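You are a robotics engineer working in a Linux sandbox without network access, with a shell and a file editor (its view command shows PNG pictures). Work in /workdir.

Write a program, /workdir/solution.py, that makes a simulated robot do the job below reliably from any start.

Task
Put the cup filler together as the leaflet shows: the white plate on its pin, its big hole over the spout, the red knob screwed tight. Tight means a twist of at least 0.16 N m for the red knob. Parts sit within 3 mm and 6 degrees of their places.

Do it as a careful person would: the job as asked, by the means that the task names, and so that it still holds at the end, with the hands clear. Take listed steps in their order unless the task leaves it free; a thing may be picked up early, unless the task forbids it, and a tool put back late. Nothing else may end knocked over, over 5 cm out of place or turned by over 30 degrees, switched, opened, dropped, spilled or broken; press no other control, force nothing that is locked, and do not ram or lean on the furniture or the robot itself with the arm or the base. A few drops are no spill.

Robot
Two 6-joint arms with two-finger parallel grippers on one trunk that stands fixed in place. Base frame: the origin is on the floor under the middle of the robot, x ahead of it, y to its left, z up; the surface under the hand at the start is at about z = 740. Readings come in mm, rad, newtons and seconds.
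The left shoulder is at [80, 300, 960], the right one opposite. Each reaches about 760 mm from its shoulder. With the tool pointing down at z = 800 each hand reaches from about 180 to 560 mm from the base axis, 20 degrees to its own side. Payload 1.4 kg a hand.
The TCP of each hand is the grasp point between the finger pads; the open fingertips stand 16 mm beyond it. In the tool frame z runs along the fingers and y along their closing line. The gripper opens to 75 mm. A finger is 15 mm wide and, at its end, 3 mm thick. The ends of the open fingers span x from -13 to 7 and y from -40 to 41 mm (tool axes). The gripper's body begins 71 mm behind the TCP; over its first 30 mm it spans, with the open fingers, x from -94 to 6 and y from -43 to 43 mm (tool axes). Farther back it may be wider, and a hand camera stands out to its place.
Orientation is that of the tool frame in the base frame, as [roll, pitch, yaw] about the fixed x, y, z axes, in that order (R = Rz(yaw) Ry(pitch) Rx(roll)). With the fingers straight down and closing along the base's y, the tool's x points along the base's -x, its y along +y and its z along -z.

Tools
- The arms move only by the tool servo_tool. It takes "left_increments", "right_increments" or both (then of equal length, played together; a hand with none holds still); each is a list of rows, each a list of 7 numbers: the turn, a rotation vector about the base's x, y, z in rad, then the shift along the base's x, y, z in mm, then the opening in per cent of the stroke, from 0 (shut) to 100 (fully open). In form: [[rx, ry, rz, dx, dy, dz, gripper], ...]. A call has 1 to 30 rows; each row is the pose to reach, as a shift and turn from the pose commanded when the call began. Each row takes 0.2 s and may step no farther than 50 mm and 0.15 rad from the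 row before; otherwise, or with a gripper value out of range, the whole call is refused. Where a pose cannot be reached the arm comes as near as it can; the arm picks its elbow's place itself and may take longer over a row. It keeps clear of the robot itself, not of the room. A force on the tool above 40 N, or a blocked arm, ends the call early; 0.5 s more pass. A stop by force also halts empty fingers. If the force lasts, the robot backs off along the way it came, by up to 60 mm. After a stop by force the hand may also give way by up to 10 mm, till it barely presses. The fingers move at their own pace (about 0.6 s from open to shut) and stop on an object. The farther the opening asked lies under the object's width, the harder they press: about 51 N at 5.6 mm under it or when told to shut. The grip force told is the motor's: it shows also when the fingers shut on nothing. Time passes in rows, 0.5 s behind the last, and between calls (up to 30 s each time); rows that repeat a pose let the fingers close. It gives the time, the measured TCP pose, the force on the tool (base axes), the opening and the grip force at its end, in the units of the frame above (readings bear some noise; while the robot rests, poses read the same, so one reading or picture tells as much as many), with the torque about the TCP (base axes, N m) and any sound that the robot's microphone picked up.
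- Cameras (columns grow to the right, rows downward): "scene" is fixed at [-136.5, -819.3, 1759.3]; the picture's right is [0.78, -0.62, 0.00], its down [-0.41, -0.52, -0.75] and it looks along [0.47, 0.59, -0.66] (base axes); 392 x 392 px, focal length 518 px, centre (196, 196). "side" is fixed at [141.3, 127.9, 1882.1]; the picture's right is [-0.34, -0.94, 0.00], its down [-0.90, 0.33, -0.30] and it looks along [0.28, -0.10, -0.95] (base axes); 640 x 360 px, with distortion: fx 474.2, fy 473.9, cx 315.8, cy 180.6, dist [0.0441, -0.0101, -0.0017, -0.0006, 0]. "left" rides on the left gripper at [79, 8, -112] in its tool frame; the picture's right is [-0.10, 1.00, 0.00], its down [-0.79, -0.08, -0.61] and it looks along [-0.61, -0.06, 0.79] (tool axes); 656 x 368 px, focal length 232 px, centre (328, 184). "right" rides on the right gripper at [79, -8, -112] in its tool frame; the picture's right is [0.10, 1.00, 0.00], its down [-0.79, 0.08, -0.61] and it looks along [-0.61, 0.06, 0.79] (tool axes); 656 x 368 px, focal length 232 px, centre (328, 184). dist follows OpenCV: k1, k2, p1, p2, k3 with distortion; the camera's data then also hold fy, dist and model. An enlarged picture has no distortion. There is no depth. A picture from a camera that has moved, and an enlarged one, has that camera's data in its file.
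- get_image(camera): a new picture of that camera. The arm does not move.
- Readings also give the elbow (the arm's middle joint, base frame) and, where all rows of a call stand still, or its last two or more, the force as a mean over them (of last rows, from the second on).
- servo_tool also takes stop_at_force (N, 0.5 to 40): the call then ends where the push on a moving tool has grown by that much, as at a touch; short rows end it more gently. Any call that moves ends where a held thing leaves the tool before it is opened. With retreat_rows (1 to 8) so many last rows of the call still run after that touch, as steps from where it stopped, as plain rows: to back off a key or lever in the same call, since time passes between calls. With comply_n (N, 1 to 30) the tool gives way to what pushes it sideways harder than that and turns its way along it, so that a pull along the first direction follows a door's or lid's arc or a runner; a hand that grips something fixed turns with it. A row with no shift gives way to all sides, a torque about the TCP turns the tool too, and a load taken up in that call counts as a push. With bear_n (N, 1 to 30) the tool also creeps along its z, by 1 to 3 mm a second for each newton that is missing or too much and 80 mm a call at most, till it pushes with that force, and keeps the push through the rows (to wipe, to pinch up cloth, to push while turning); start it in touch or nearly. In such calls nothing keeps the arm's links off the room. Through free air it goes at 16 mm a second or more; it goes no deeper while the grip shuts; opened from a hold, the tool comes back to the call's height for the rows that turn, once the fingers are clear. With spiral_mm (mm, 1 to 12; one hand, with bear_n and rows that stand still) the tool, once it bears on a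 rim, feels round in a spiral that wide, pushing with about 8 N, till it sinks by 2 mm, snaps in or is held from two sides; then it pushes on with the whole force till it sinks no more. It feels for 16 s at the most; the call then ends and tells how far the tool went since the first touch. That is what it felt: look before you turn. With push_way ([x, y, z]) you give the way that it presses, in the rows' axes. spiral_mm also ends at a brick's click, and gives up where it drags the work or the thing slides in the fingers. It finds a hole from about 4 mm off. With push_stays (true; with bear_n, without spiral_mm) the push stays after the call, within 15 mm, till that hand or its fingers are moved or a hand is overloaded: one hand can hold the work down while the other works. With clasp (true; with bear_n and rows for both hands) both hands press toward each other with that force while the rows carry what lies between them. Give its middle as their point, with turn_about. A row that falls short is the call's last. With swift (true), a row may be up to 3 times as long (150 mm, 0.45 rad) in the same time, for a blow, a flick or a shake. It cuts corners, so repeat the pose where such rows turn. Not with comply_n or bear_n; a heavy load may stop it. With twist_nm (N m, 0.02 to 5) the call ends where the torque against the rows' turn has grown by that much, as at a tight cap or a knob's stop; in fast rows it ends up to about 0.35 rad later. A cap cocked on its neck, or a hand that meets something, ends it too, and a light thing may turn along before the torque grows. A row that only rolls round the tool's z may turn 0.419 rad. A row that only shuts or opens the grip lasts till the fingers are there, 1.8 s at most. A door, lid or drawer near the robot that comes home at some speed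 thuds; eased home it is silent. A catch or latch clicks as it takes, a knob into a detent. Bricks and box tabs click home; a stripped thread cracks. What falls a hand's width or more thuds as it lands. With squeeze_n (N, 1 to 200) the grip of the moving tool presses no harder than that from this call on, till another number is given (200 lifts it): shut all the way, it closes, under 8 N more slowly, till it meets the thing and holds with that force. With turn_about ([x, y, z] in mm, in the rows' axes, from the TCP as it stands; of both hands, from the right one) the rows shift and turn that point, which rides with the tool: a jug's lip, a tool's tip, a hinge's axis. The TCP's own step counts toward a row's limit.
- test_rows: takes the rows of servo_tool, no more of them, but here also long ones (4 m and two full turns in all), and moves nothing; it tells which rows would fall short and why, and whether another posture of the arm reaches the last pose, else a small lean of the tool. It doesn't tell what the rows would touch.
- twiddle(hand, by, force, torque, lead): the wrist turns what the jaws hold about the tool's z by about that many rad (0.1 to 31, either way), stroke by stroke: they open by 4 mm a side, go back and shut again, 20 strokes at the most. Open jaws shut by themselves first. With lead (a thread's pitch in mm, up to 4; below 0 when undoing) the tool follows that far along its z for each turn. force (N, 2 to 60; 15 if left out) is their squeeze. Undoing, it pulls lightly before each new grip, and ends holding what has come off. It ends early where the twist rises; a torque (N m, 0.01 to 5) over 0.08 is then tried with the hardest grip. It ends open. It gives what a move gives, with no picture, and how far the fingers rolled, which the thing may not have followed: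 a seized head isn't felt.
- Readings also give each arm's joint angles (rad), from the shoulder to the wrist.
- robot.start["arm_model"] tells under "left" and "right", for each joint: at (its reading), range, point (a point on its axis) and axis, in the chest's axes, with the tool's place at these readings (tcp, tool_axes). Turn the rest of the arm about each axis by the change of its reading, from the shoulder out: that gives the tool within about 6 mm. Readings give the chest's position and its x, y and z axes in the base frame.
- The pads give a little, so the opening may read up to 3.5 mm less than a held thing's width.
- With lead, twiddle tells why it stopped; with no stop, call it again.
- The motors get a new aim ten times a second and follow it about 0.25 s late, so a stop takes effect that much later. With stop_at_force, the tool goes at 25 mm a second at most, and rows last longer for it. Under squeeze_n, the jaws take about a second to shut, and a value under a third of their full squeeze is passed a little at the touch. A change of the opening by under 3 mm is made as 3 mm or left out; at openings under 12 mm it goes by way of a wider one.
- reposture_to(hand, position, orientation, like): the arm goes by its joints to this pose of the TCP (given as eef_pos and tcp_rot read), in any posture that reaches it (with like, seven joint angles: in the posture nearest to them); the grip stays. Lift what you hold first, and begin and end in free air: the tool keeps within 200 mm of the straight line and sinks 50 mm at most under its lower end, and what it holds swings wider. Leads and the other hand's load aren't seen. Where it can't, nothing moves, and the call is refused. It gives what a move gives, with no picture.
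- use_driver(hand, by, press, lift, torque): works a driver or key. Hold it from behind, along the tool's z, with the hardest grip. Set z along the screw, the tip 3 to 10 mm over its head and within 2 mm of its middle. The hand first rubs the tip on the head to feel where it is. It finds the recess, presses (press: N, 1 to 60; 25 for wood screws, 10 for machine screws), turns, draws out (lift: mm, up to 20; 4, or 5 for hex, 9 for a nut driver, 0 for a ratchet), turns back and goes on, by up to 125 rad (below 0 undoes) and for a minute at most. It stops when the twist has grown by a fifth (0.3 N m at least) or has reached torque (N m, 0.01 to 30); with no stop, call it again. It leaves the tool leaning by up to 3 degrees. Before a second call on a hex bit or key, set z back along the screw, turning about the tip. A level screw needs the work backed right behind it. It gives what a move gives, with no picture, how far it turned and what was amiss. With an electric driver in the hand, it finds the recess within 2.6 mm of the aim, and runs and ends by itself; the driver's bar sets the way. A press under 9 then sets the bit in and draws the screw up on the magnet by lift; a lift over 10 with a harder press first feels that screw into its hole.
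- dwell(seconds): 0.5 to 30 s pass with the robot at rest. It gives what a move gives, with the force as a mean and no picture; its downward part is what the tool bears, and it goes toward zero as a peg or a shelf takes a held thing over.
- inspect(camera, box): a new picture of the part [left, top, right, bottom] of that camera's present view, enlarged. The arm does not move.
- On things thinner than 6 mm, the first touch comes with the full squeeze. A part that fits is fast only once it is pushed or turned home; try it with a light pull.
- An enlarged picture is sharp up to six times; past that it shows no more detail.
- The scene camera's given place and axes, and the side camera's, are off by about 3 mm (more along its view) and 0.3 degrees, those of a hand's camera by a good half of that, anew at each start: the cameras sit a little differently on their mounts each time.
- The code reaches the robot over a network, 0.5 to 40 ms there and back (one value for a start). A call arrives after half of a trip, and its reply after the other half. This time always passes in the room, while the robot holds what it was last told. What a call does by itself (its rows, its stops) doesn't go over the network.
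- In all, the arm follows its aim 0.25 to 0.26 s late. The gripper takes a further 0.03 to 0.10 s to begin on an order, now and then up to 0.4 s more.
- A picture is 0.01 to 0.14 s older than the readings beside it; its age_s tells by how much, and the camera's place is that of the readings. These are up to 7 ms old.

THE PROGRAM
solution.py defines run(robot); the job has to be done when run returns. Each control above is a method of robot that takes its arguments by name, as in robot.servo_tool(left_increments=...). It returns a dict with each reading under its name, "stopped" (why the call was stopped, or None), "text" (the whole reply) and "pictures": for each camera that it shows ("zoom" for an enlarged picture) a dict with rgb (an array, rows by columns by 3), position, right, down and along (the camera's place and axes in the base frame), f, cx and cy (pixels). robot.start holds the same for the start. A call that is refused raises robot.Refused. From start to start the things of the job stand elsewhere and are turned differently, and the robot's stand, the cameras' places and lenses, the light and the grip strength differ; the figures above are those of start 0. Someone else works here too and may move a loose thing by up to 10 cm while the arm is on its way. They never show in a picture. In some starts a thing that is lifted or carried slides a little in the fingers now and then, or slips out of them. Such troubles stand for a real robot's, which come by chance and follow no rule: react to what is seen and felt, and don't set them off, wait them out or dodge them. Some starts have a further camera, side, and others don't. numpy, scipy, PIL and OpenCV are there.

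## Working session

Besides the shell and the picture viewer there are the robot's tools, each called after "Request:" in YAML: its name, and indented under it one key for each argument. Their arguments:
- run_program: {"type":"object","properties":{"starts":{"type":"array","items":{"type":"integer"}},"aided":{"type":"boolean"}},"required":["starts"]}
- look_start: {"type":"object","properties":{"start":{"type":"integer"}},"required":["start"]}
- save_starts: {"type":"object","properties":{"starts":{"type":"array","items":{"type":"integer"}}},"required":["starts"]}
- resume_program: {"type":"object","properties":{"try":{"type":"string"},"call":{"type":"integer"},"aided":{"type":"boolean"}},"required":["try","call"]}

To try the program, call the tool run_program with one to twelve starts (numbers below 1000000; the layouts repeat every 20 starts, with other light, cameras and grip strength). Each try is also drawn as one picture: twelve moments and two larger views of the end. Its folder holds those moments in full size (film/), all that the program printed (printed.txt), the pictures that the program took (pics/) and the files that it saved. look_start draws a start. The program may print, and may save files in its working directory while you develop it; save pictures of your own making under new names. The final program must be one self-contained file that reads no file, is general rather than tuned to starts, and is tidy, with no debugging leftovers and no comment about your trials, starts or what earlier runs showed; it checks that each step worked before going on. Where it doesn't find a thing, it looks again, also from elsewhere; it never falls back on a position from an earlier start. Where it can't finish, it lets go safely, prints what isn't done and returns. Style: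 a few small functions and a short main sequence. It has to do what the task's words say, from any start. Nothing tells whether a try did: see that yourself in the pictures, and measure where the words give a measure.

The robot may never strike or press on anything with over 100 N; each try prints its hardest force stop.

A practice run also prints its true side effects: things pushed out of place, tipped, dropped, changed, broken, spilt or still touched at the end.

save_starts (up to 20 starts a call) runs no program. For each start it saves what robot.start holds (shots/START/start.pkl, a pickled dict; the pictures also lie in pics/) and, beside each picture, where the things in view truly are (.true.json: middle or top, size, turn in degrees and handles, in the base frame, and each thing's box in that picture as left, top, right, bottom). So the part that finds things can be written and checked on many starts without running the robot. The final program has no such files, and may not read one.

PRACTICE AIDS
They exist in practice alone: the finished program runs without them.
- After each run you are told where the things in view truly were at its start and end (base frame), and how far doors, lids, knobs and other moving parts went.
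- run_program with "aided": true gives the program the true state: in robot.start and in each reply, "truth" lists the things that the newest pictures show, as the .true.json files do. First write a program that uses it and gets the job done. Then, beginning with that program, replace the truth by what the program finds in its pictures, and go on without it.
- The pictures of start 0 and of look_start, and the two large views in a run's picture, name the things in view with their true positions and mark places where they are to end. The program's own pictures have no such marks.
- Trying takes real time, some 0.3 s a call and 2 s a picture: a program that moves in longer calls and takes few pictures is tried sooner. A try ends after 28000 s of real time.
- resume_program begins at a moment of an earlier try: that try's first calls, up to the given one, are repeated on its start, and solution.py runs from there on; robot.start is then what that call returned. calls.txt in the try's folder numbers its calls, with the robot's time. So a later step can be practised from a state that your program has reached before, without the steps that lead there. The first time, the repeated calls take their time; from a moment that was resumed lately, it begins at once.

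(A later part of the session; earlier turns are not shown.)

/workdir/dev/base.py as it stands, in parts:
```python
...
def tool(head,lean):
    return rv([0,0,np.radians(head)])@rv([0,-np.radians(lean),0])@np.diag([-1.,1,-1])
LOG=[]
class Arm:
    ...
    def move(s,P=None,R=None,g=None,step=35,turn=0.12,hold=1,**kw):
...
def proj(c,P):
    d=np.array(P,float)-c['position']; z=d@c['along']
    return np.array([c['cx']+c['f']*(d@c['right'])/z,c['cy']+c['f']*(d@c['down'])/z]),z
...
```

```bash
cd /workdir/dev; cat > vis0.py <<'E'
import numpy as np, cv2, json
from PIL import Image
from scipy.spatial.transform import Rotation as Rot
def rv(v): return cv2.Rodrigues(np.asarray(v,float))[0]
def pose(R=np.eye(3),p=(0,0,0)):
    T=np.eye(4); T[:3,:3]=R; T[:3,3]=p; return T
def at(x,y,z,yaw=0): return pose(rv([0,0,yaw]),(x,y,z))
inv=np.linalg.inv
def ap(T,P): return P@T[:3,:3].T+T[:3,3]
def unit(v): return v/np.maximum(np.linalg.norm(v,axis=-1,keepdims=True),1e-9)

def solid(z0,z1,r0,r1=None,x=0,y=0,hx=0,hy=0,lobes=0,hole=0,rims='bt'):
    return dict(z0=z0,z1=z1,r0=r0,r1=r0 if r1 is None else r1,x=x,y=y,hx=hx,hy=hy,lobes=lobes,hole=hole,rims=rims)

def outline(s,step):
    """bottom and top points round a solid"""
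    rm=max(s['r0'],s['r1'])
    na=int(np.clip(rm*np.pi/2/step,3 if rm>2 else 1,14)*(1.6 if s['lobes'] else 1))
    C=[];A=[]
    for k,(sx,sy) in enumerate([(1,1),(-1,1),(-1,-1),(1,-1)]):
        for a in (k+(np.arange(na)+.5)/na)*np.pi/2: C.append((sx,sy));A.append(a)
        h=s['hy'] if k%2 else s['hx']
        n=int(np.clip(2*h/step,3,28)) if h else 0
        for t in 1-2*(np.arange(n)+.5)/max(n,1): C.append((sx,sy*t) if k%2 else (sx*t,sy)); A.append((k+1)*np.pi/2)
    C=np.array(C,float);A=np.array(A)
    return C,A
def ring(s,C,A,t):
    r=s['r0']+(s['r1']-s['r0'])*t+s['lobes']*np.cos(8*A)
    return np.c_[s['x']+C[:,0]*s['hx']+r*np.cos(A),s['y']+C[:,1]*s['hy']+r*np.sin(A),np.full(len(A),s['z0']+(s['z1']-s['z0'])*t)]

class Model:
    def __init__(m,solids,step=4):
        m.solids=solids; m.step=step
        m.a={k:np.array([s[k] for s in solids],np.float32) for k in solids[0] if k!='rims'}
        P=[];D=[];G=[]
        for i,s in enumerate(solids):
            C,A=outline(s,step)
            straight=np.abs(np.sin(2*A))<1e-6
            keep=straight if max(s['r0'],s['r1'])<=2 and s['hx'] else np.ones(len(A),bool)
            for t,rim in enumerate('bt'):
                if rim in s['rims']:
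                    p=ring(s,C,A,t); P.append(p[keep]); D.append(unit(ring(s,C,A+1e-4,t)-p+1e-7*np.c_[-np.sin(A),np.cos(A),0*A])[keep]); G+=[(i,t)]*keep.sum()
            if max(s['r0'],s['r1'])<=2 and s['hx']:
                A=(np.arange(4)+.5)*np.pi/2; C=np.sign(np.c_[np.cos(A),np.sin(A)])
                p,d=m.lines(ring(s,C,A,0),ring(s,C,A,1)); P.append(p);D.append(d); G+=[(i,2)]*len(p)
        m.P=np.vstack(P); m.D=np.vstack(D); m.G=G
    def lines(m,B,T):
        n=int(np.clip(abs(T[0,2]-B[0,2])/m.step*1.3,1,24)); t=(np.arange(n)+.5)/n
        return (B[:,None]+(T-B)[:,None]*t[:,None]).reshape(-1,3),np.repeat(unit(T-B),n,0)
    def edges(m,eye):
        P=[m.P];D=[m.D];G=list(m.G)
        for i,s in enumerate(m.solids):
            if s['hole'] or s['z1']-s['z0']<2.5 or (s['hx'] and max(s['r0'],s['r1'])<=2): continue
            A=np.arange(97)*np.pi/48+.01; C=np.sign(np.c_[np.cos(A),np.sin(A)])
            B=ring(s,C,A,0); T=ring(s,C,A,1)
            n=np.cross(ring(s,C,A+1e-4,0)-B,T-B); f=((eye-B)*n).sum(1)
            k=np.nonzero(f[:-1]*f[1:]<0)[0]
            if len(k):
                a=A[k]+np.pi/48*f[k]/(f[k]-f[k+1]); c=np.sign(np.c_[np.cos(a),np.sin(a)])
                p,d=m.lines(ring(s,c,a,0),ring(s,c,a,1)); P.append(p);D.append(d); G+=[(i,3)]*len(p)
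        m.lastG=np.array(G)
        return np.vstack(P),np.vstack(D)
    def distance(m,P):
        a=m.a; P=P.astype(np.float32)
        dx=P[:,:1]-a['x']; dy=P[:,1:2]-a['y']; z=P[:,2:]
        qx=np.abs(dx)-a['hx']; qy=np.abs(dy)-a['hy']
        r=a['r0']+(a['r1']-a['r0'])*np.clip((z-a['z0'])/(a['z1']-a['z0']),0,1)
        if a['lobes'].any(): r=r+a['lobes']*np.cos(8*np.arctan2(dy,dx))
        d=np.hypot(np.maximum(qx,0),np.maximum(qy,0))+np.minimum(np.maximum(qx,qy),0)-r
        d=np.maximum(d,np.maximum(a['z0']-z,z-a['z1'])-a['hole'])
        h=a['hole']>0
        out=d[:,~h].min(1)
        return np.maximum(out,-d[:,h].min(1)) if h.any() else out
    def hides(m,P,eye,margin=-0.15):
        L=np.linalg.norm(eye-P,axis=1); U=(eye-P)/L[:,None]
        t=np.full(len(P),0.8); hid=np.zeros(len(P),bool); k=np.arange(len(P))
        for _ in range(60):
            d=m.distance(P[k]+U[k]*t[k,None])-margin
            hid[k[d<0]]=True; t[k]+=np.maximum(d*.9,.7+.03*t[k])
            k=k[(d>=0)&(t[k]<L[k])]
            if not len(k): break
        return hid

class View:
    def __init__(v,c):
        v.rgb=c['rgb']; v.f=c['f']; v.c=np.array([c['cx'],c['cy']])-.5
        R=np.c_[c['right'],c['down'],c['along']]; u,_,w=np.linalg.svd(R)
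        v.T=pose(u@w,c['position']); v.h,v.w=v.rgb.shape[:2]
        v.img=cv2.GaussianBlur(v.rgb.astype(np.float32),(0,0),.7)
    def px(v,P): return P[...,:2]/np.maximum(P[...,2:],1)*v.f+v.c
def load(path):
    c=json.load(open(path+'.json')); c['rgb']=np.array(Image.open(path+'.png').convert('RGB')); v=View(c); v.name=path; return v
def sample(img,uv):
    uv=uv.astype(np.float32); return cv2.remap(img,uv[...,0],uv[...,1],cv2.INTER_LINEAR,borderMode=cv2.BORDER_REPLICATE)
def normals(v,T,P,D):
    uv=v.px(ap(T,P)); t=unit(v.px(ap(T,P+.05*D))-uv); return uv,np.c_[-t[:,1],t[:,0]]
def search(v,uv,n,W,K=3):
    s=np.arange(-W-1.5,W+1.6,.5); t=np.c_[n[:,1],-n[:,0]]
    g=uv[:,None]+n[:,None]*s[:,None]
    I=sum(sample(v.img,g+k*t[:,None]) for k in(-2,-1,0,1,2))/5
    G=np.linalg.norm(I[:,2:]-I[:,:-2],axis=2)/1.73; s=s[1:-1]
    G=np.c_[G[:,:1],(G[:,:-2]+2*G[:,1:-1]+G[:,2:])/4,G[:,-1:]]
    a,b,c=G[:,:-2],G[:,1:-1],G[:,2:]
    pk=np.where((b>a)&(b>=c)&(b>2.5),b,0); off=s[1:-1]+.25*(a-c)/np.minimum(a-2*b+c,-1e-6)
    k=np.argsort(-pk,1)[:,:K]
    return np.take_along_axis(off,k,1),np.take_along_axis(pk,k,1)
def gripmask(v):
    g=v.img.max(2); m=((g<115)&(g-v.img.min(2)<16)).astype(np.uint8)
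    m=cv2.morphologyEx(m,cv2.MORPH_OPEN,np.ones((5,5)))
    n,l,st,_=cv2.connectedComponentsWithStats(m)
    m=np.isin(l,[i for i in range(1,n) if st[i,1]+st[i,3]>=v.h-1])
    return cv2.dilate(m.astype(np.uint8),np.ones((9,9)))
def visible(m,v,T,mask=None):
    eye=inv(T)[:3,3]; P,D=m.edges(eye); Q=ap(T,P); uv=v.px(Q)
    ok=(Q[:,2]>20)&(uv>4).all(1)&(uv<[v.w-5,v.h-5]).all(1)&(np.abs((unit(eye-P)*D).sum(1))<.97)
    if mask is not None: ok[ok]=mask[uv[ok,1].round().astype(int),uv[ok,0].round().astype(int)]==0
    ok[ok]=~m.hides(P[ok],eye)
    return P,D,ok
def draw(v,m,T,scale=1,mask=None,res=None):
    im=cv2.resize(v.rgb,None,fx=scale,fy=scale,interpolation=cv2.INTER_CUBIC)
    P,D,ok=visible(m,v,T,mask); uv,n=normals(v,T,P[ok],D[ok])
    off,pk=search(v,uv,n,3); good=((np.abs(off)<1)&(pk>0)).any(1)
    for p,g in zip(uv,good): cv2.circle(im,tuple(((p+.5)*scale*8-4).astype(int)),8,(0,255,0) if g else(255,0,255),-1,cv2.LINE_AA,3)
    return im
def grid(ims,out,n=3):
    h=max(i.shape[0] for i in ims);w=max(i.shape[1] for i in ims)
    W=np.zeros((h*((len(ims)+n-1)//n),w*n,3),np.uint8)
    for i,m in enumerate(ims): W[i//n*h:i//n*h+m.shape[0],i%n*w:i%n*w+m.shape[1]]=m
    Image.fromarray(W).save(out)
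E
cat > models0.py <<'E'
from vis0 import *
FIX=dict(px0=-83,px1=74,py=117,pz=6,bx0=-12,bx1=63,by=49,bz=100,sq=5.8,sz=146,sz2=149,sq2=4.2,st_r=3.9,st_z=162,pinx=21,piny=-24,pinr=2.8,pinz=105,pinz2=107,pinr2=1.5,
 qx=49,qy=100,qr=7.5,qz=160,tr=4.8,tz=180,tz2=186,tr2=3,rx=-49,rz0=48,rz1=56,rr=24,ri=17.5,bo0=-69,bo1=18,boy=104.5)
def fixture(p):
    g=type('o',(),p)
    S=[solid(0,g.pz,.5,x=(g.px0+g.px1)/2,hx=(g.px1-g.px0)/2-.5,hy=g.py-.5),
       solid(g.pz,g.bz,1,x=(g.bx0+g.bx1)/2,hx=(g.bx1-g.bx0)/2-1,hy=g.by-1),
       solid(g.bz,g.sz,0,hx=g.sq,hy=g.sq),
       solid(g.sz,g.sz2,g.sq-g.sq2,0,hx=g.sq2,hy=g.sq2,rims='t'),
       solid(g.sz2,g.st_z,g.st_r,rims='t'),
       solid(g.bz,g.pinz,g.pinr,x=g.pinx,y=g.piny),solid(g.pinz,g.pinz2,g.pinr,g.pinr2,x=g.pinx,y=g.piny,rims='t'),
       solid(g.rz0,g.rz1,g.rr,x=g.rx),solid(g.rz0,g.rz1,g.ri,x=g.rx,hole=1),
       solid(g.rz0,g.rz1,0,x=-19,hx=8,hy=8,rims='')]
    for y in(-g.qy,g.qy):
        S+=[solid(g.pz,g.qz,g.qr,x=g.qx,y=y,rims='t'),solid(g.qz,g.tz,g.tr,x=g.qx,y=y,rims=''),solid(g.tz,g.tz2,g.tr,g.tr2,x=g.qx,y=y,rims='t')]
    return Model(S)
E
cat > pnp.py <<'E'
from models0 import *
from scipy.optimize import least_squares
R='/workdir/runs/003_start0/pics/'
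# hand-picked points from the montage (x offset 656 per column, y 368 per row)
obs={'011_zoom':dict(FLt=(1013-656,168),BLt=(1103-656,218),FRt=(908-656,247),FLb=(1007-656,62),stud=(975-656,312),ring=(918-656,138),BRp=(797-656,143)),
'015_zoom':dict(FLt=(1057-656,543-368),FRt=(891-656,584-368),BLt=(1074-656,610-368),BRt=(933-656,641-368),FLb=(1030-656,436-368),stud=(986-656,671-368),ring=(947-656,479-368),BRp=(752-656,426-368),pin=(950-656,612-368),postR=(858-656,695-368),postRb=(869-656,543-368)),
'020_zoom':dict(FLt=(1063-656,940-736),FRt=(897-656,974-736),BLt=(1071-656,970-736),FLb=(1035-656,796-736),FRb=(886-656,832-736),stud=(995-656,1064-736),ring=(951-656,876-736),BRp=(722-656,801-736),pin=(954-656,986-736),postR=(867-656,1048-736),tipR=(871-656,1087-736),postRb=(860-656,880-736)),
'024_zoom':dict(FLt=(953-656,1300-1104),FRt=(938-656,1354-1104),FLb=(955-656,1158-1104),BLb=(1076-656,1164-1104),stud=(985-656,1428-1104),ring=(897-656,1275-1104),pin=(998-656,1352-1104),tipR=(1015-656,1447-1104)),
'029_zoom':dict(FLt=(1017-656,1613-1472),BLt=(1091-656,1695-1472),FRt=(893-656,1694-1472),BRt=(975-656,1759-1472),FLb=(1014-656,1538-1472),stud=(961-656,1746-1472),ring=(917-656,1585-1472),BRp=(783-656,1601-1472),postR=(901-656,1820-1472),TLp=(1167-656,1570-1472)),
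'004_zoom':{k:(u/1.4,v/1.4) for k,(u,v) in dict(FLt=(373,307),FRt=(553,243),BLt=(324,175),BRt=(503,115),FLb=(385,364),FRb=(553,307),stud=(447,207),ring=(487,358),BRp=(714,380),TLp=(216,263),pin=(484,196),postR=(605,78),tipR=(606,54),postRb=(601,180)).items()}}
def pts(p):
    g=type('o',(),p)
    return dict(FLt=(g.bx0,g.by,g.bz),FRt=(g.bx0,-g.by,g.bz),BLt=(g.bx1,g.by,g.bz),BRt=(g.bx1,-g.by,g.bz),FLb=(g.bx0,g.by,6),FRb=(g.bx0,-g.by,6),BLb=(g.bx1,g.by,6),stud=(0,0,g.st_z),ring=(g.rx,0,g.rz1),BRp=(g.px0,-g.py,6),TLp=(g.px1,g.py,6),pin=(g.pinx,g.piny,g.pinz2),postR=(g.qx,-g.qy,g.qz),tipR=(g.qx,-g.qy,g.tz2),postRb=(g.qx,-g.qy,6))
keys='bx0 bx1 by bz st_z rx rz1 px0 px1 pinx piny pinz2 qx qy qz tz2'.split()
V={k:load(R+k) for k in obs}; F=at(535,41,740)
def unpack(x):
    p=dict(FIX); p.update(zip(keys,x[:len(keys)])); y=x[len(keys):].reshape(-1,6)
    return p,{k:inv(V[k].T)@F@pose(rv(d[:3]),d[3:]) for k,d in zip(obs,y)}
def res(x):
    p,T=unpack(x); Q=pts(p)
    return np.concatenate([V[k].px(ap(T[k],np.array(Q[n],float)))-uv for k in obs for n,uv in obs[k].items()]+[x[len(keys):]*np.tile([1,1,1,.01,.01,.01],len(obs))])
s=least_squares(res,np.r_[[FIX[k] for k in keys],np.zeros(6*len(obs))],loss='soft_l1')
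p,T=unpack(s.x); print({k:round(p[k],1) for k in keys},np.abs(s.fun).mean())
for k in T:
    C=F@inv(T[k]); print(k,(C[:3,3]-V[k].T[:3,3]).round(1),np.degrees(Rot.from_matrix(C[:3,:3]@V[k].T[:3,:3].T).as_rotvec()).round(2))
import pickle; pickle.dump((p,T),open('pnp.pkl','wb'))
E
python3 pnp.py
```

```text
{'bx0': np.float64(-15.7), 'bx1': np.float64(60.8), 'by': np.float64(49.1), 'bz': np.float64(100.3), 'st_z': np.float64(158.9), 'rx': np.float64(-49.1), 'rz1': np.float64(62.5), 'px0': np.float64(-86.2), 'px1': np.float64(72.3), 'pinx': np.float64(19.1), 'piny': np.float64(-24.0), 'pinz2': np.float64(107.0), 'qx': np.float64(46.3), 'qy': np.float64(99.8), 'qz': np.float64(136.9), 'tz2': np.float64(162.2)} 0.6480640243149016
011_zoom [ 9.4  5.1 -1.5] [ 1.08  1.19 -2.86]
015_zoom [ 9.9  7.3 -3.3] [ 1.91  1.06 -2.65]
020_zoom [10.4  5.2 -3. ] [ 3.28  1.03 -1.96]
024_zoom [18.2  1.6 -1.5] [ 1.23  1.03 -3.65]
029_zoom [14.9  2.8 -0.8] [ 1.51  1.26 -3.23]
004_zoom [-1.2  5.   0.6] [-0.19  0.08 -0.17]
```

```bash
cd /workdir/dev; cat > calib.py <<'E'
from models0 import *
def calibrate(build,p,keys,stations,sched=(4,3,2,2,1.5,1.2,1,1,1),prior=1.0,verbose=True,maskfn=gripmask):
    """stations: list of [views, T(obj->cam)]"""
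    p=dict(p); p0=dict(p)
    masks={id(v):(maskfn(v) if v.w==656 else None) for vs,_ in stations for v in vs}
    for W in sched:
        m=build(p); ms=[build({**p,k:p[k]+1e-3}) for k in keys]
        N=len(keys)+6*len(stations); H=np.zeros((N,N)); g=np.zeros(N); stat=[];GR={}
        for si,st in enumerate(stations):
            vs,T=st; eye=inv(T)[:3,3]
            dP=[]
            P0=m.edges(eye)[0]; G=m.lastG
            for mm in ms:
                Q=mm.edges(eye)[0]; dP.append((Q-P0)/1e-3 if Q.shape==P0.shape else 0*P0)
            for v in vs:
                P,D,ok=visible(m,v,T,masks[id(v)]); P,D=P[ok],D[ok]
                if len(P)<5: continue
                uv,n=normals(v,T,P,D); w=W*max(1,v.f/np.median(ap(T,P)[:,2])/2)
                off,pk=search(v,uv,n,w+1)
                cost=np.where(pk>0,(off/w)**2-.15*np.log(pk+1),1e9); k=cost.argmin(1)
                r=off[np.arange(len(k)),k]; s=pk[np.arange(len(k)),k]
                wt=np.where(s>0,np.minimum(s/10,1)*np.maximum(0,1-(r/w)**2)**2,0)
                J=np.zeros((len(P),N))
                for j in range(len(keys)): J[:,j]=((v.px(ap(T,P+1e-2*dP[j][ok]))-uv)*n).sum(1)/1e-2
                for j in range(6):
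                    d=np.zeros(6); d[j]=1e-4; J[:,len(keys)+6*si+j]=((v.px(ap(T@pose(rv(d[:3]),d[3:]),P))-uv)*n).sum(1)/1e-4
                H+=J.T@(J*wt[:,None]); g+=J.T@(wt*r); stat.append((len(P),(wt>.3).mean(),np.sqrt((wt*r*r).sum()/wt.sum())))
        for j,k in enumerate(keys): H[j,j]+=prior; g[j]+=prior*(p0[k]-p[k])
        i=np.arange(len(keys),N); H[i,i]+=np.tile([300,300,300,.02,.02,.02],len(stations))
        d=np.linalg.solve(H,g)
        for j,k in enumerate(keys): p[k]+=d[j]
        for si,st in enumerate(stations):
            e=d[len(keys)+6*si:][:6]; st[1]=st[1]@pose(rv(e[:3]),e[3:])
    sd=np.sqrt(np.diag(inv(H)))*.4
    if verbose:
        print(' '.join(f'{k}={p[k]:.2f}~{sd[j]:.2f}' for j,k in enumerate(keys))); print(' '.join(f'{a}/{b:.2f}/{c:.2f}' for a,b,c in stat))
    return p
E
cat > cal_fix.py <<'E'
from calib import *
import pickle
p,T=pickle.load(open('pnp.pkl','rb')); R='/workdir/runs/003_start0/pics/'
p.update(sz=143,sz2=146,pinz=105,qz=137,tz=157,rz0=55,tr=4.6)
st=[]
for k,t in T.items():
    n=int(k[:3]); names=[k,f'{n+1:03d}_zoom']+([f'{n-1:03d}_left'] if n>5 else [])
    st.append([[load(R+x) for x in names],t])
p=calibrate(fixture,p,[],st,sched=(3,2,2))
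keys=[k for k in p if k not in('bo0','bo1','boy','py')]
p=calibrate(fixture,p,keys,st,sched=(4,3,3,2,2,1.5,1.5,1.2,1,1,1))
pickle.dump((p,[s[1] for s in st]),open('fix.pkl','wb'))
m=fixture(p)
grid([draw(s[0][0],m,s[1],1.5,gripmask(s[0][0])) for s in st[:6]],'../pics/m.png',2)
E
time python3 cal_fix.py
```

```text
479/0.56/0.60 287/0.50/0.82 508/0.81/0.53 515/0.83/0.60 312/0.81/1.01 545/0.93/0.45 506/0.72/0.67 292/0.49/1.28 538/0.85/0.62 451/0.58/0.68 265/0.53/1.11 501/0.74/0.56 543/0.70/0.61 306/0.57/0.96 605/0.88/0.51 683/0.82/0.58 523/0.70/0.77
px0=-83.78~0.04 px1=73.82~0.06 pz=3.96~0.11 bx0=-14.94~0.03 bx1=60.79~0.03 by=49.59~0.01 bz=100.28~0.11 sq=6.00~0.01 sz=142.01~0.11 sz2=145.41~0.12 sq2=4.30~0.04 st_r=3.89~0.03 st_z=158.54~0.13 pinx=19.83~0.04 piny=-23.89~0.03 pinr=2.83~0.03 pinz=105.36~0.11 pinz2=107.22~0.11 pinr2=1.50~0.03 qx=47.74~0.03 qy=99.62~0.02 qr=7.90~0.01 qz=135.11~0.12 tr=4.87~0.03 tz=157.07~0.33 tz2=160.92~0.12 tr2=2.89~0.04 rx=-47.96~0.03 rz0=56.01~0.11 rz1=63.07~0.11 rr=23.88~0.01 ri=16.97~0.01
474/0.62/0.26 280/0.64/0.34 507/0.78/0.27 511/0.76/0.26 317/0.82/0.30 540/0.81/0.28 507/0.66/0.27 294/0.76/0.41 539/0.67/0.26 456/0.58/0.26 269/0.57/0.37 509/0.59/0.29 545/0.70/0.27 308/0.72/0.43 608/0.75/0.29 685/0.78/0.20 521/0.83/0.30
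real	0m10.156s
user	0m16.030s
sys	0m0.201s
```

View /workdir/pics/m.png

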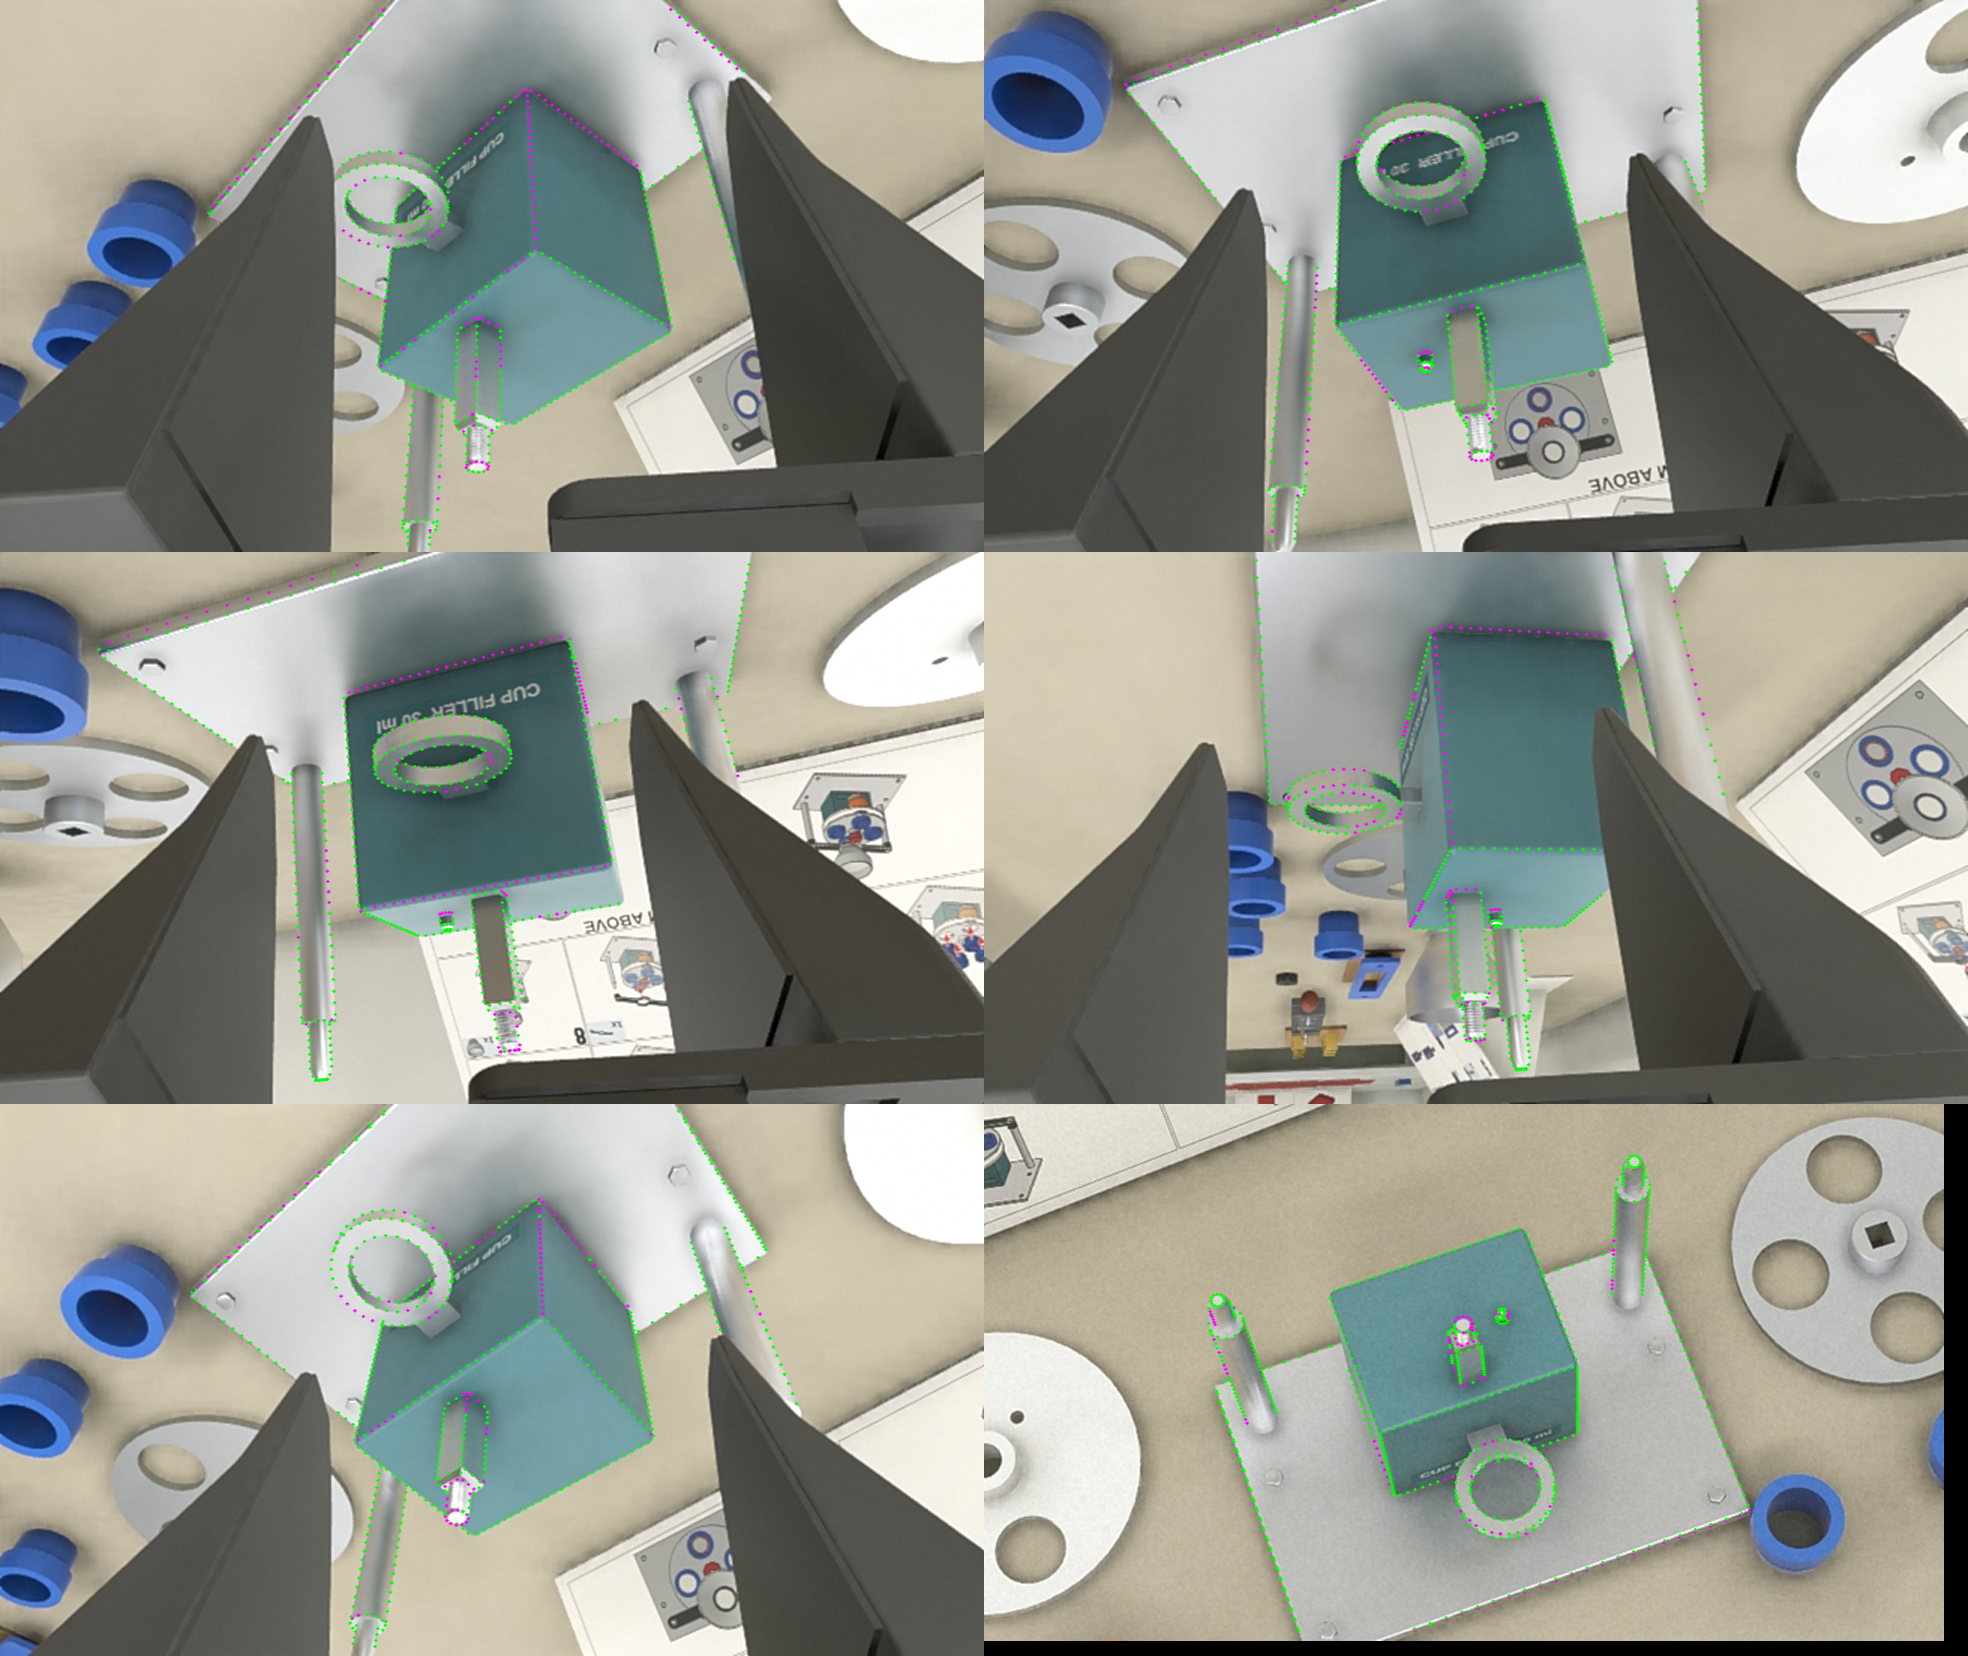

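```bash
cd /workdir/dev; cat >> models0.py <<'E'
def O(p): return type('o',(),p)
PARTS={}
def part(**p):
    def f(b): PARTS[b.__name__]=(b,p); return b
    return f
@part(r=15,lob=1,h=20,c=1.2,cr=1.2,ri=3.9)
def knob(p):
    g=O(p); return Model([solid(0,g.h-g.c,g.r,lobes=g.lob),solid(g.h-g.c,g.h,g.r,g.r-g.cr,lobes=g.lob,rims='t'),solid(0,g.h,g.ri,hole=1)],2.5)
@part(rn=16,zn=15,rs=20,zc=32,r=25.5,h=57,ri=22.5,rb=13)
def spout(p):
    g=O(p); return Model([solid(0,g.zn,g.rn,rims='b'),solid(g.zn,g.zc,g.rs,g.r,rims='b'),solid(g.zc,g.h,g.r),solid(g.zc,g.h,g.ri,hole=1,rims='t'),solid(g.zn,g.zc,g.rb,g.ri,hole=1,rims=''),solid(0,g.zn,g.rb,hole=1,rims='b')],3)
@part(rn=19.5,zn=22,r=23,h=37,ri=16)
def cup(p):
    g=O(p); return Model([solid(0,g.zn,g.rn,rims='b'),solid(g.zn,g.h,g.r),solid(0,g.h,g.ri,hole=1)],3)
@part(r=76,t=6,rh=15,h=22,ri=9,bx=-48,br=19,px=20,py=-24,pr=3.6)
def plate(p):
    g=O(p); return Model([solid(0,g.t,g.r),solid(g.t,g.h,g.rh),solid(0,g.h,g.ri,hole=1),solid(0,g.t,g.br,x=g.bx,hole=1),solid(0,g.t,g.pr,x=g.px,y=g.py,hole=1)],3)
@part(r=76,t=6,rh=15,h=22,sq=6.5,bx=48,br=20.5)
def wheel(p):
    g=O(p); return Model([solid(0,g.t,g.r),solid(g.t,g.h,g.rh),solid(0,g.h,0,hx=g.sq,hy=g.sq,hole=1)]+[solid(0,g.t,g.br,x=g.bx*x,y=g.bx*y,hole=1) for x,y in[(1,0),(0,1),(-1,0),(0,-1)]],3)
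@part(r=28,ri=21,z0=14,h=24,w=11.5,y=100,rh=5.8)
def bridge(p):
    g=O(p); return Model([solid(g.z0,g.h,g.r),solid(g.z0,g.h,g.w,hy=g.y),solid(g.z0,g.h,g.ri,hole=1)]+[s for y in(-g.y,g.y) for s in(solid(0,g.z0,g.w,y=y,rims='b'),solid(0,g.h,g.rh,y=y,hole=1))],3)
@part(rn=20,zn=12,rf=26,zf=17,rc=22,zc=62,r=48,h=92,ri=45.5)
def hopper(p):
    g=O(p); return Model([solid(0,g.zn,g.rn,rims='b'),solid(g.zn,g.zf,g.rf),solid(g.zf,g.zc,g.rc,g.r,rims=''),solid(g.zc,g.h,g.r),solid(g.zc,g.h,g.ri,hole=1,rims='t'),solid(g.zf,g.zc,g.rc-3,g.ri,hole=1,rims='')],3)
E
cat > cal_parts.py <<'E'
from calib import *
import pickle,sys
R='/workdir/runs/004_start0/pics/'
# name: true pose, [(zoom no, top centre px)]
C={'knob':((353,178,-96),'left',[(3,(309,202)),(6,(967-656,258))],['h']),
'spout':((453,249,0),'left',[(11,(1643-1312,217)),(15,(336,666-368))],['h']),
'plate':((600,279,9),'left',[(19,(990-656,577-368)),(23,(1646-1312,611-368))],['r']),
'bridge':((549,451,108),'left',[(27,(328,945-736)),(31,(985-656,954-736))],['y']),
'cup':((413,-316,0),'right',[(35,(1613-1312,994-736)),(39,(287,1490-1104))],['r']),
'wheel':((559,-193,-1),'right',[(43,(991-656,1478-1104)),(47,(1655-1312,1426-1104)),(51,(607,1724-1472))],['r']),
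'hopper':((614,-349,0),'right',[(51,(275,1840-1472)),(55,(950-656,1828-1472))],['h'])}
out={};ims=[]
for name,((x,y,yaw),hand,views,fixed) in C.items():
    b,p=PARTS[name]; st=[]
    for n,uv in views:
        z=load(R+f'{n:03d}_zoom'); w=load(R+f'{n-1:03d}_{hand}')
        T=inv(z.T)@at(x,y,740,np.radians(yaw)); a=unit(ap(T,np.array([0,0,p['h']]))); d=unit(np.r_[(uv-z.c)/z.f,1])
        st.append([[z,w],pose(rv(np.cross(a,d)))@T])
    mf=(lambda v:None) if name=='bridge' else gripmask
    calibrate(b,p,[],st,sched=(8,6,5,4,3,3),verbose=False,maskfn=mf)
    print(name)
    p=calibrate(b,p,[k for k in p if k not in fixed],st,sched=(5,4,3,3,2,2,1.5,1.5,1.2,1,1,1),maskfn=mf)
    out[name]=p
    for s in st[:2]: ims.append(draw(s[0][0],b(p),s[1],1,mf(s[0][0])))
pickle.dump(out,open('parts.pkl','wb'))
grid(ims,'../pics/m.png',3)
E
time python3 cal_parts.py
```

```text
knob
r=16.32~0.04 lob=0.69~0.01 c=1.18~0.04 cr=-0.14~0.02 ri=4.64~0.03
172/0.94/0.46 172/0.84/0.27 160/0.56/0.74 160/0.62/0.30
spout
rn=15.61~0.05 zn=19.27~0.08 rs=20.86~0.06 zc=31.55~0.10 r=25.19~0.03 ri=22.04~0.03 rb=13.00~0.06
151/0.99/0.19 151/0.91/0.20 203/0.88/0.30 203/0.72/0.33
plate
t=5.87~0.04 rh=15.98~0.02 h=21.75~0.05 ri=9.23~0.03 bx=-47.89~0.03 br=17.89~0.01 px=19.96~0.07 py=-23.99~0.06 pr=3.38~0.05
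208/0.93/0.16 228/0.79/0.20 204/0.79/0.18 218/0.77/0.19
bridge
r=27.93~0.03 ri=21.23~0.02 z0=13.97~0.06 h=23.77~0.06 w=10.95~0.02 rh=5.30~0.04
267/0.75/0.16 280/0.76/0.18 317/0.83/0.20 317/0.82/0.23
cup
rn=19.84~0.08 zn=21.43~0.25 h=37.04~0.25 ri=16.05~0.02
129/0.93/0.19 129/0.84/0.23 65/0.12/0.73 146/0.17/0.33
wheel
t=5.90~0.04 rh=15.00~0.02 h=21.49~0.05 sq=6.20~0.03 bx=47.94~0.01 br=20.21~0.01
175/0.75/0.23 333/0.79/0.29 337/0.84/0.26 375/0.17/0.38 291/0.24/0.39 397/0.37/0.34
hopper
rn=19.92~0.09 zn=11.82~0.10 rf=26.22~0.05 zf=17.50~0.09 rc=21.66~0.07 zc=62.00~0.40 r=48.48~0.07 ri=44.98~0.15
84/0.04/0.07 81/0.06/0.26 175/0.83/0.17 261/0.77/0.23
real	0m8.349s
user	0m8.119s
sys	0m0.202s
```

View /workdir/pics/m.png

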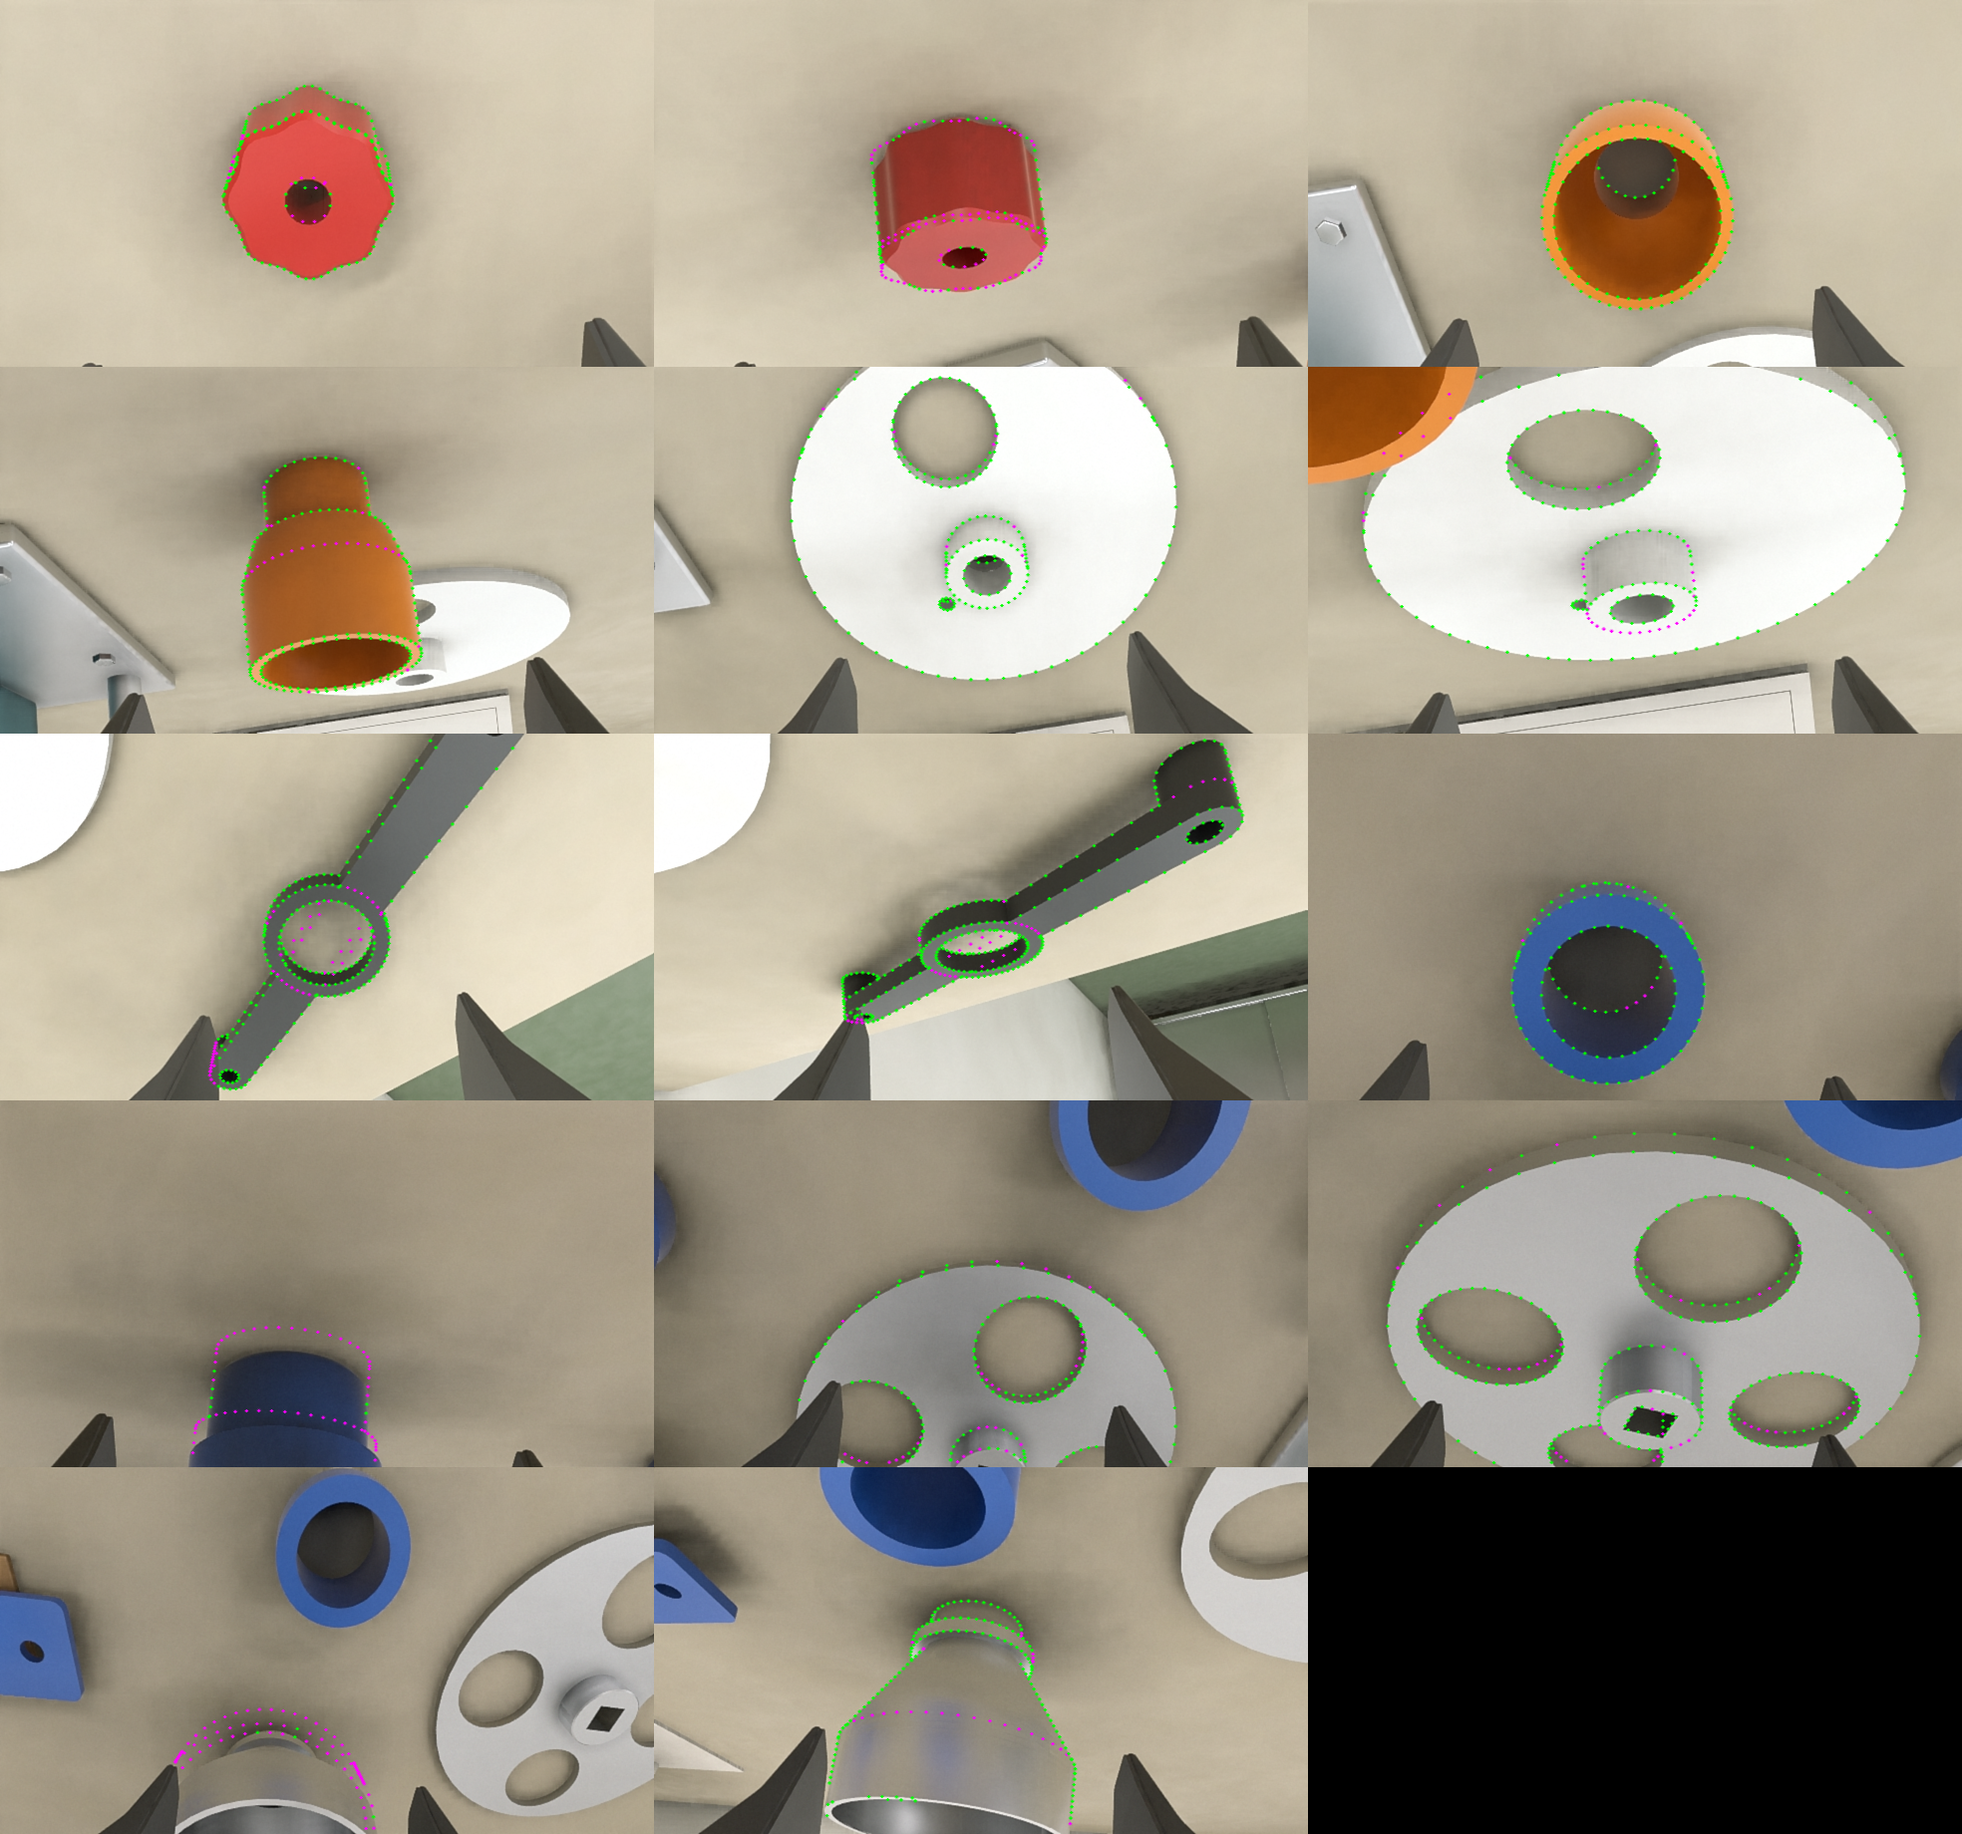

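```bash
cd /workdir
cat dev/base.py > solution.py; cat >> solution.py <<'E'
def run(robot):
    L=Arm(robot,'left'); R=Arm(robot,'right')
    def snap(a,z=True):
        o=robot.get_image(camera=a.h); o['cmd']=(a.P,a.R); o['hand']=a.h; LOG.append(o)
    def zs(a):
        o=robot.inspect(camera=a.h,box=[164,60,492,244]); o['cmd']=(a.P,a.R); o['hand']=a.h; LOG.append(o)
    o=robot.inspect(camera='side',box=[220,95,360,220]); o['hand']='side'; LOG.append(o)
    for a,s in((L,1),(R,-1)):
        for P,h,l in [([350,250,950],-30,0),([300,300,860],-40,10),([430,300,860],-50,20),([520,290,860],-70,35),([400,170,930],-40,10),([330,60,900],0,0),([400,60,900],-10,30),([400,100,860],-25,40),([470,80,930],-25,30),([470,80,930],-55,35),([470,80,930],0,35),([470,60,930],-25,45),([420,200,900],-10,25),([420,300,900],0,15),([500,330,860],-10,25)]:
            a.move([P[0],P[1]*s,P[2]],tool(h*s,l+(8 if s<0 and P[0]>450 else 0)),hold=3); snap(a)
        a.move([420,150*s,920],tool(-25*s,35),hold=3)
        a.move([440,42+50*s,880],tool(-25*s,38),hold=3); zs(a)
        for d in [(1,0,0),(1,0,0),(1,0,0),(-1,0,0),(-1,0,0),(-1,0,0),(0,1,0),(0,1,0),(0,1,0),(0,-1,0),(0,-1,0),(0,-1,0),(0,0,-1),(0,0,-1),(0,0,-1),(0,0,1),(0,0,1),(0,0,1),(0,0,-15),(0,0,15),(0,0,0)]:
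            a.move(a.P+np.array(d)*.7,hold=2); zs(a)
        a.move([330,400*s,950],tool(0,0))
    pickle.dump(LOG,open('log.pkl','wb'))
E
```

```text
(no output)
```

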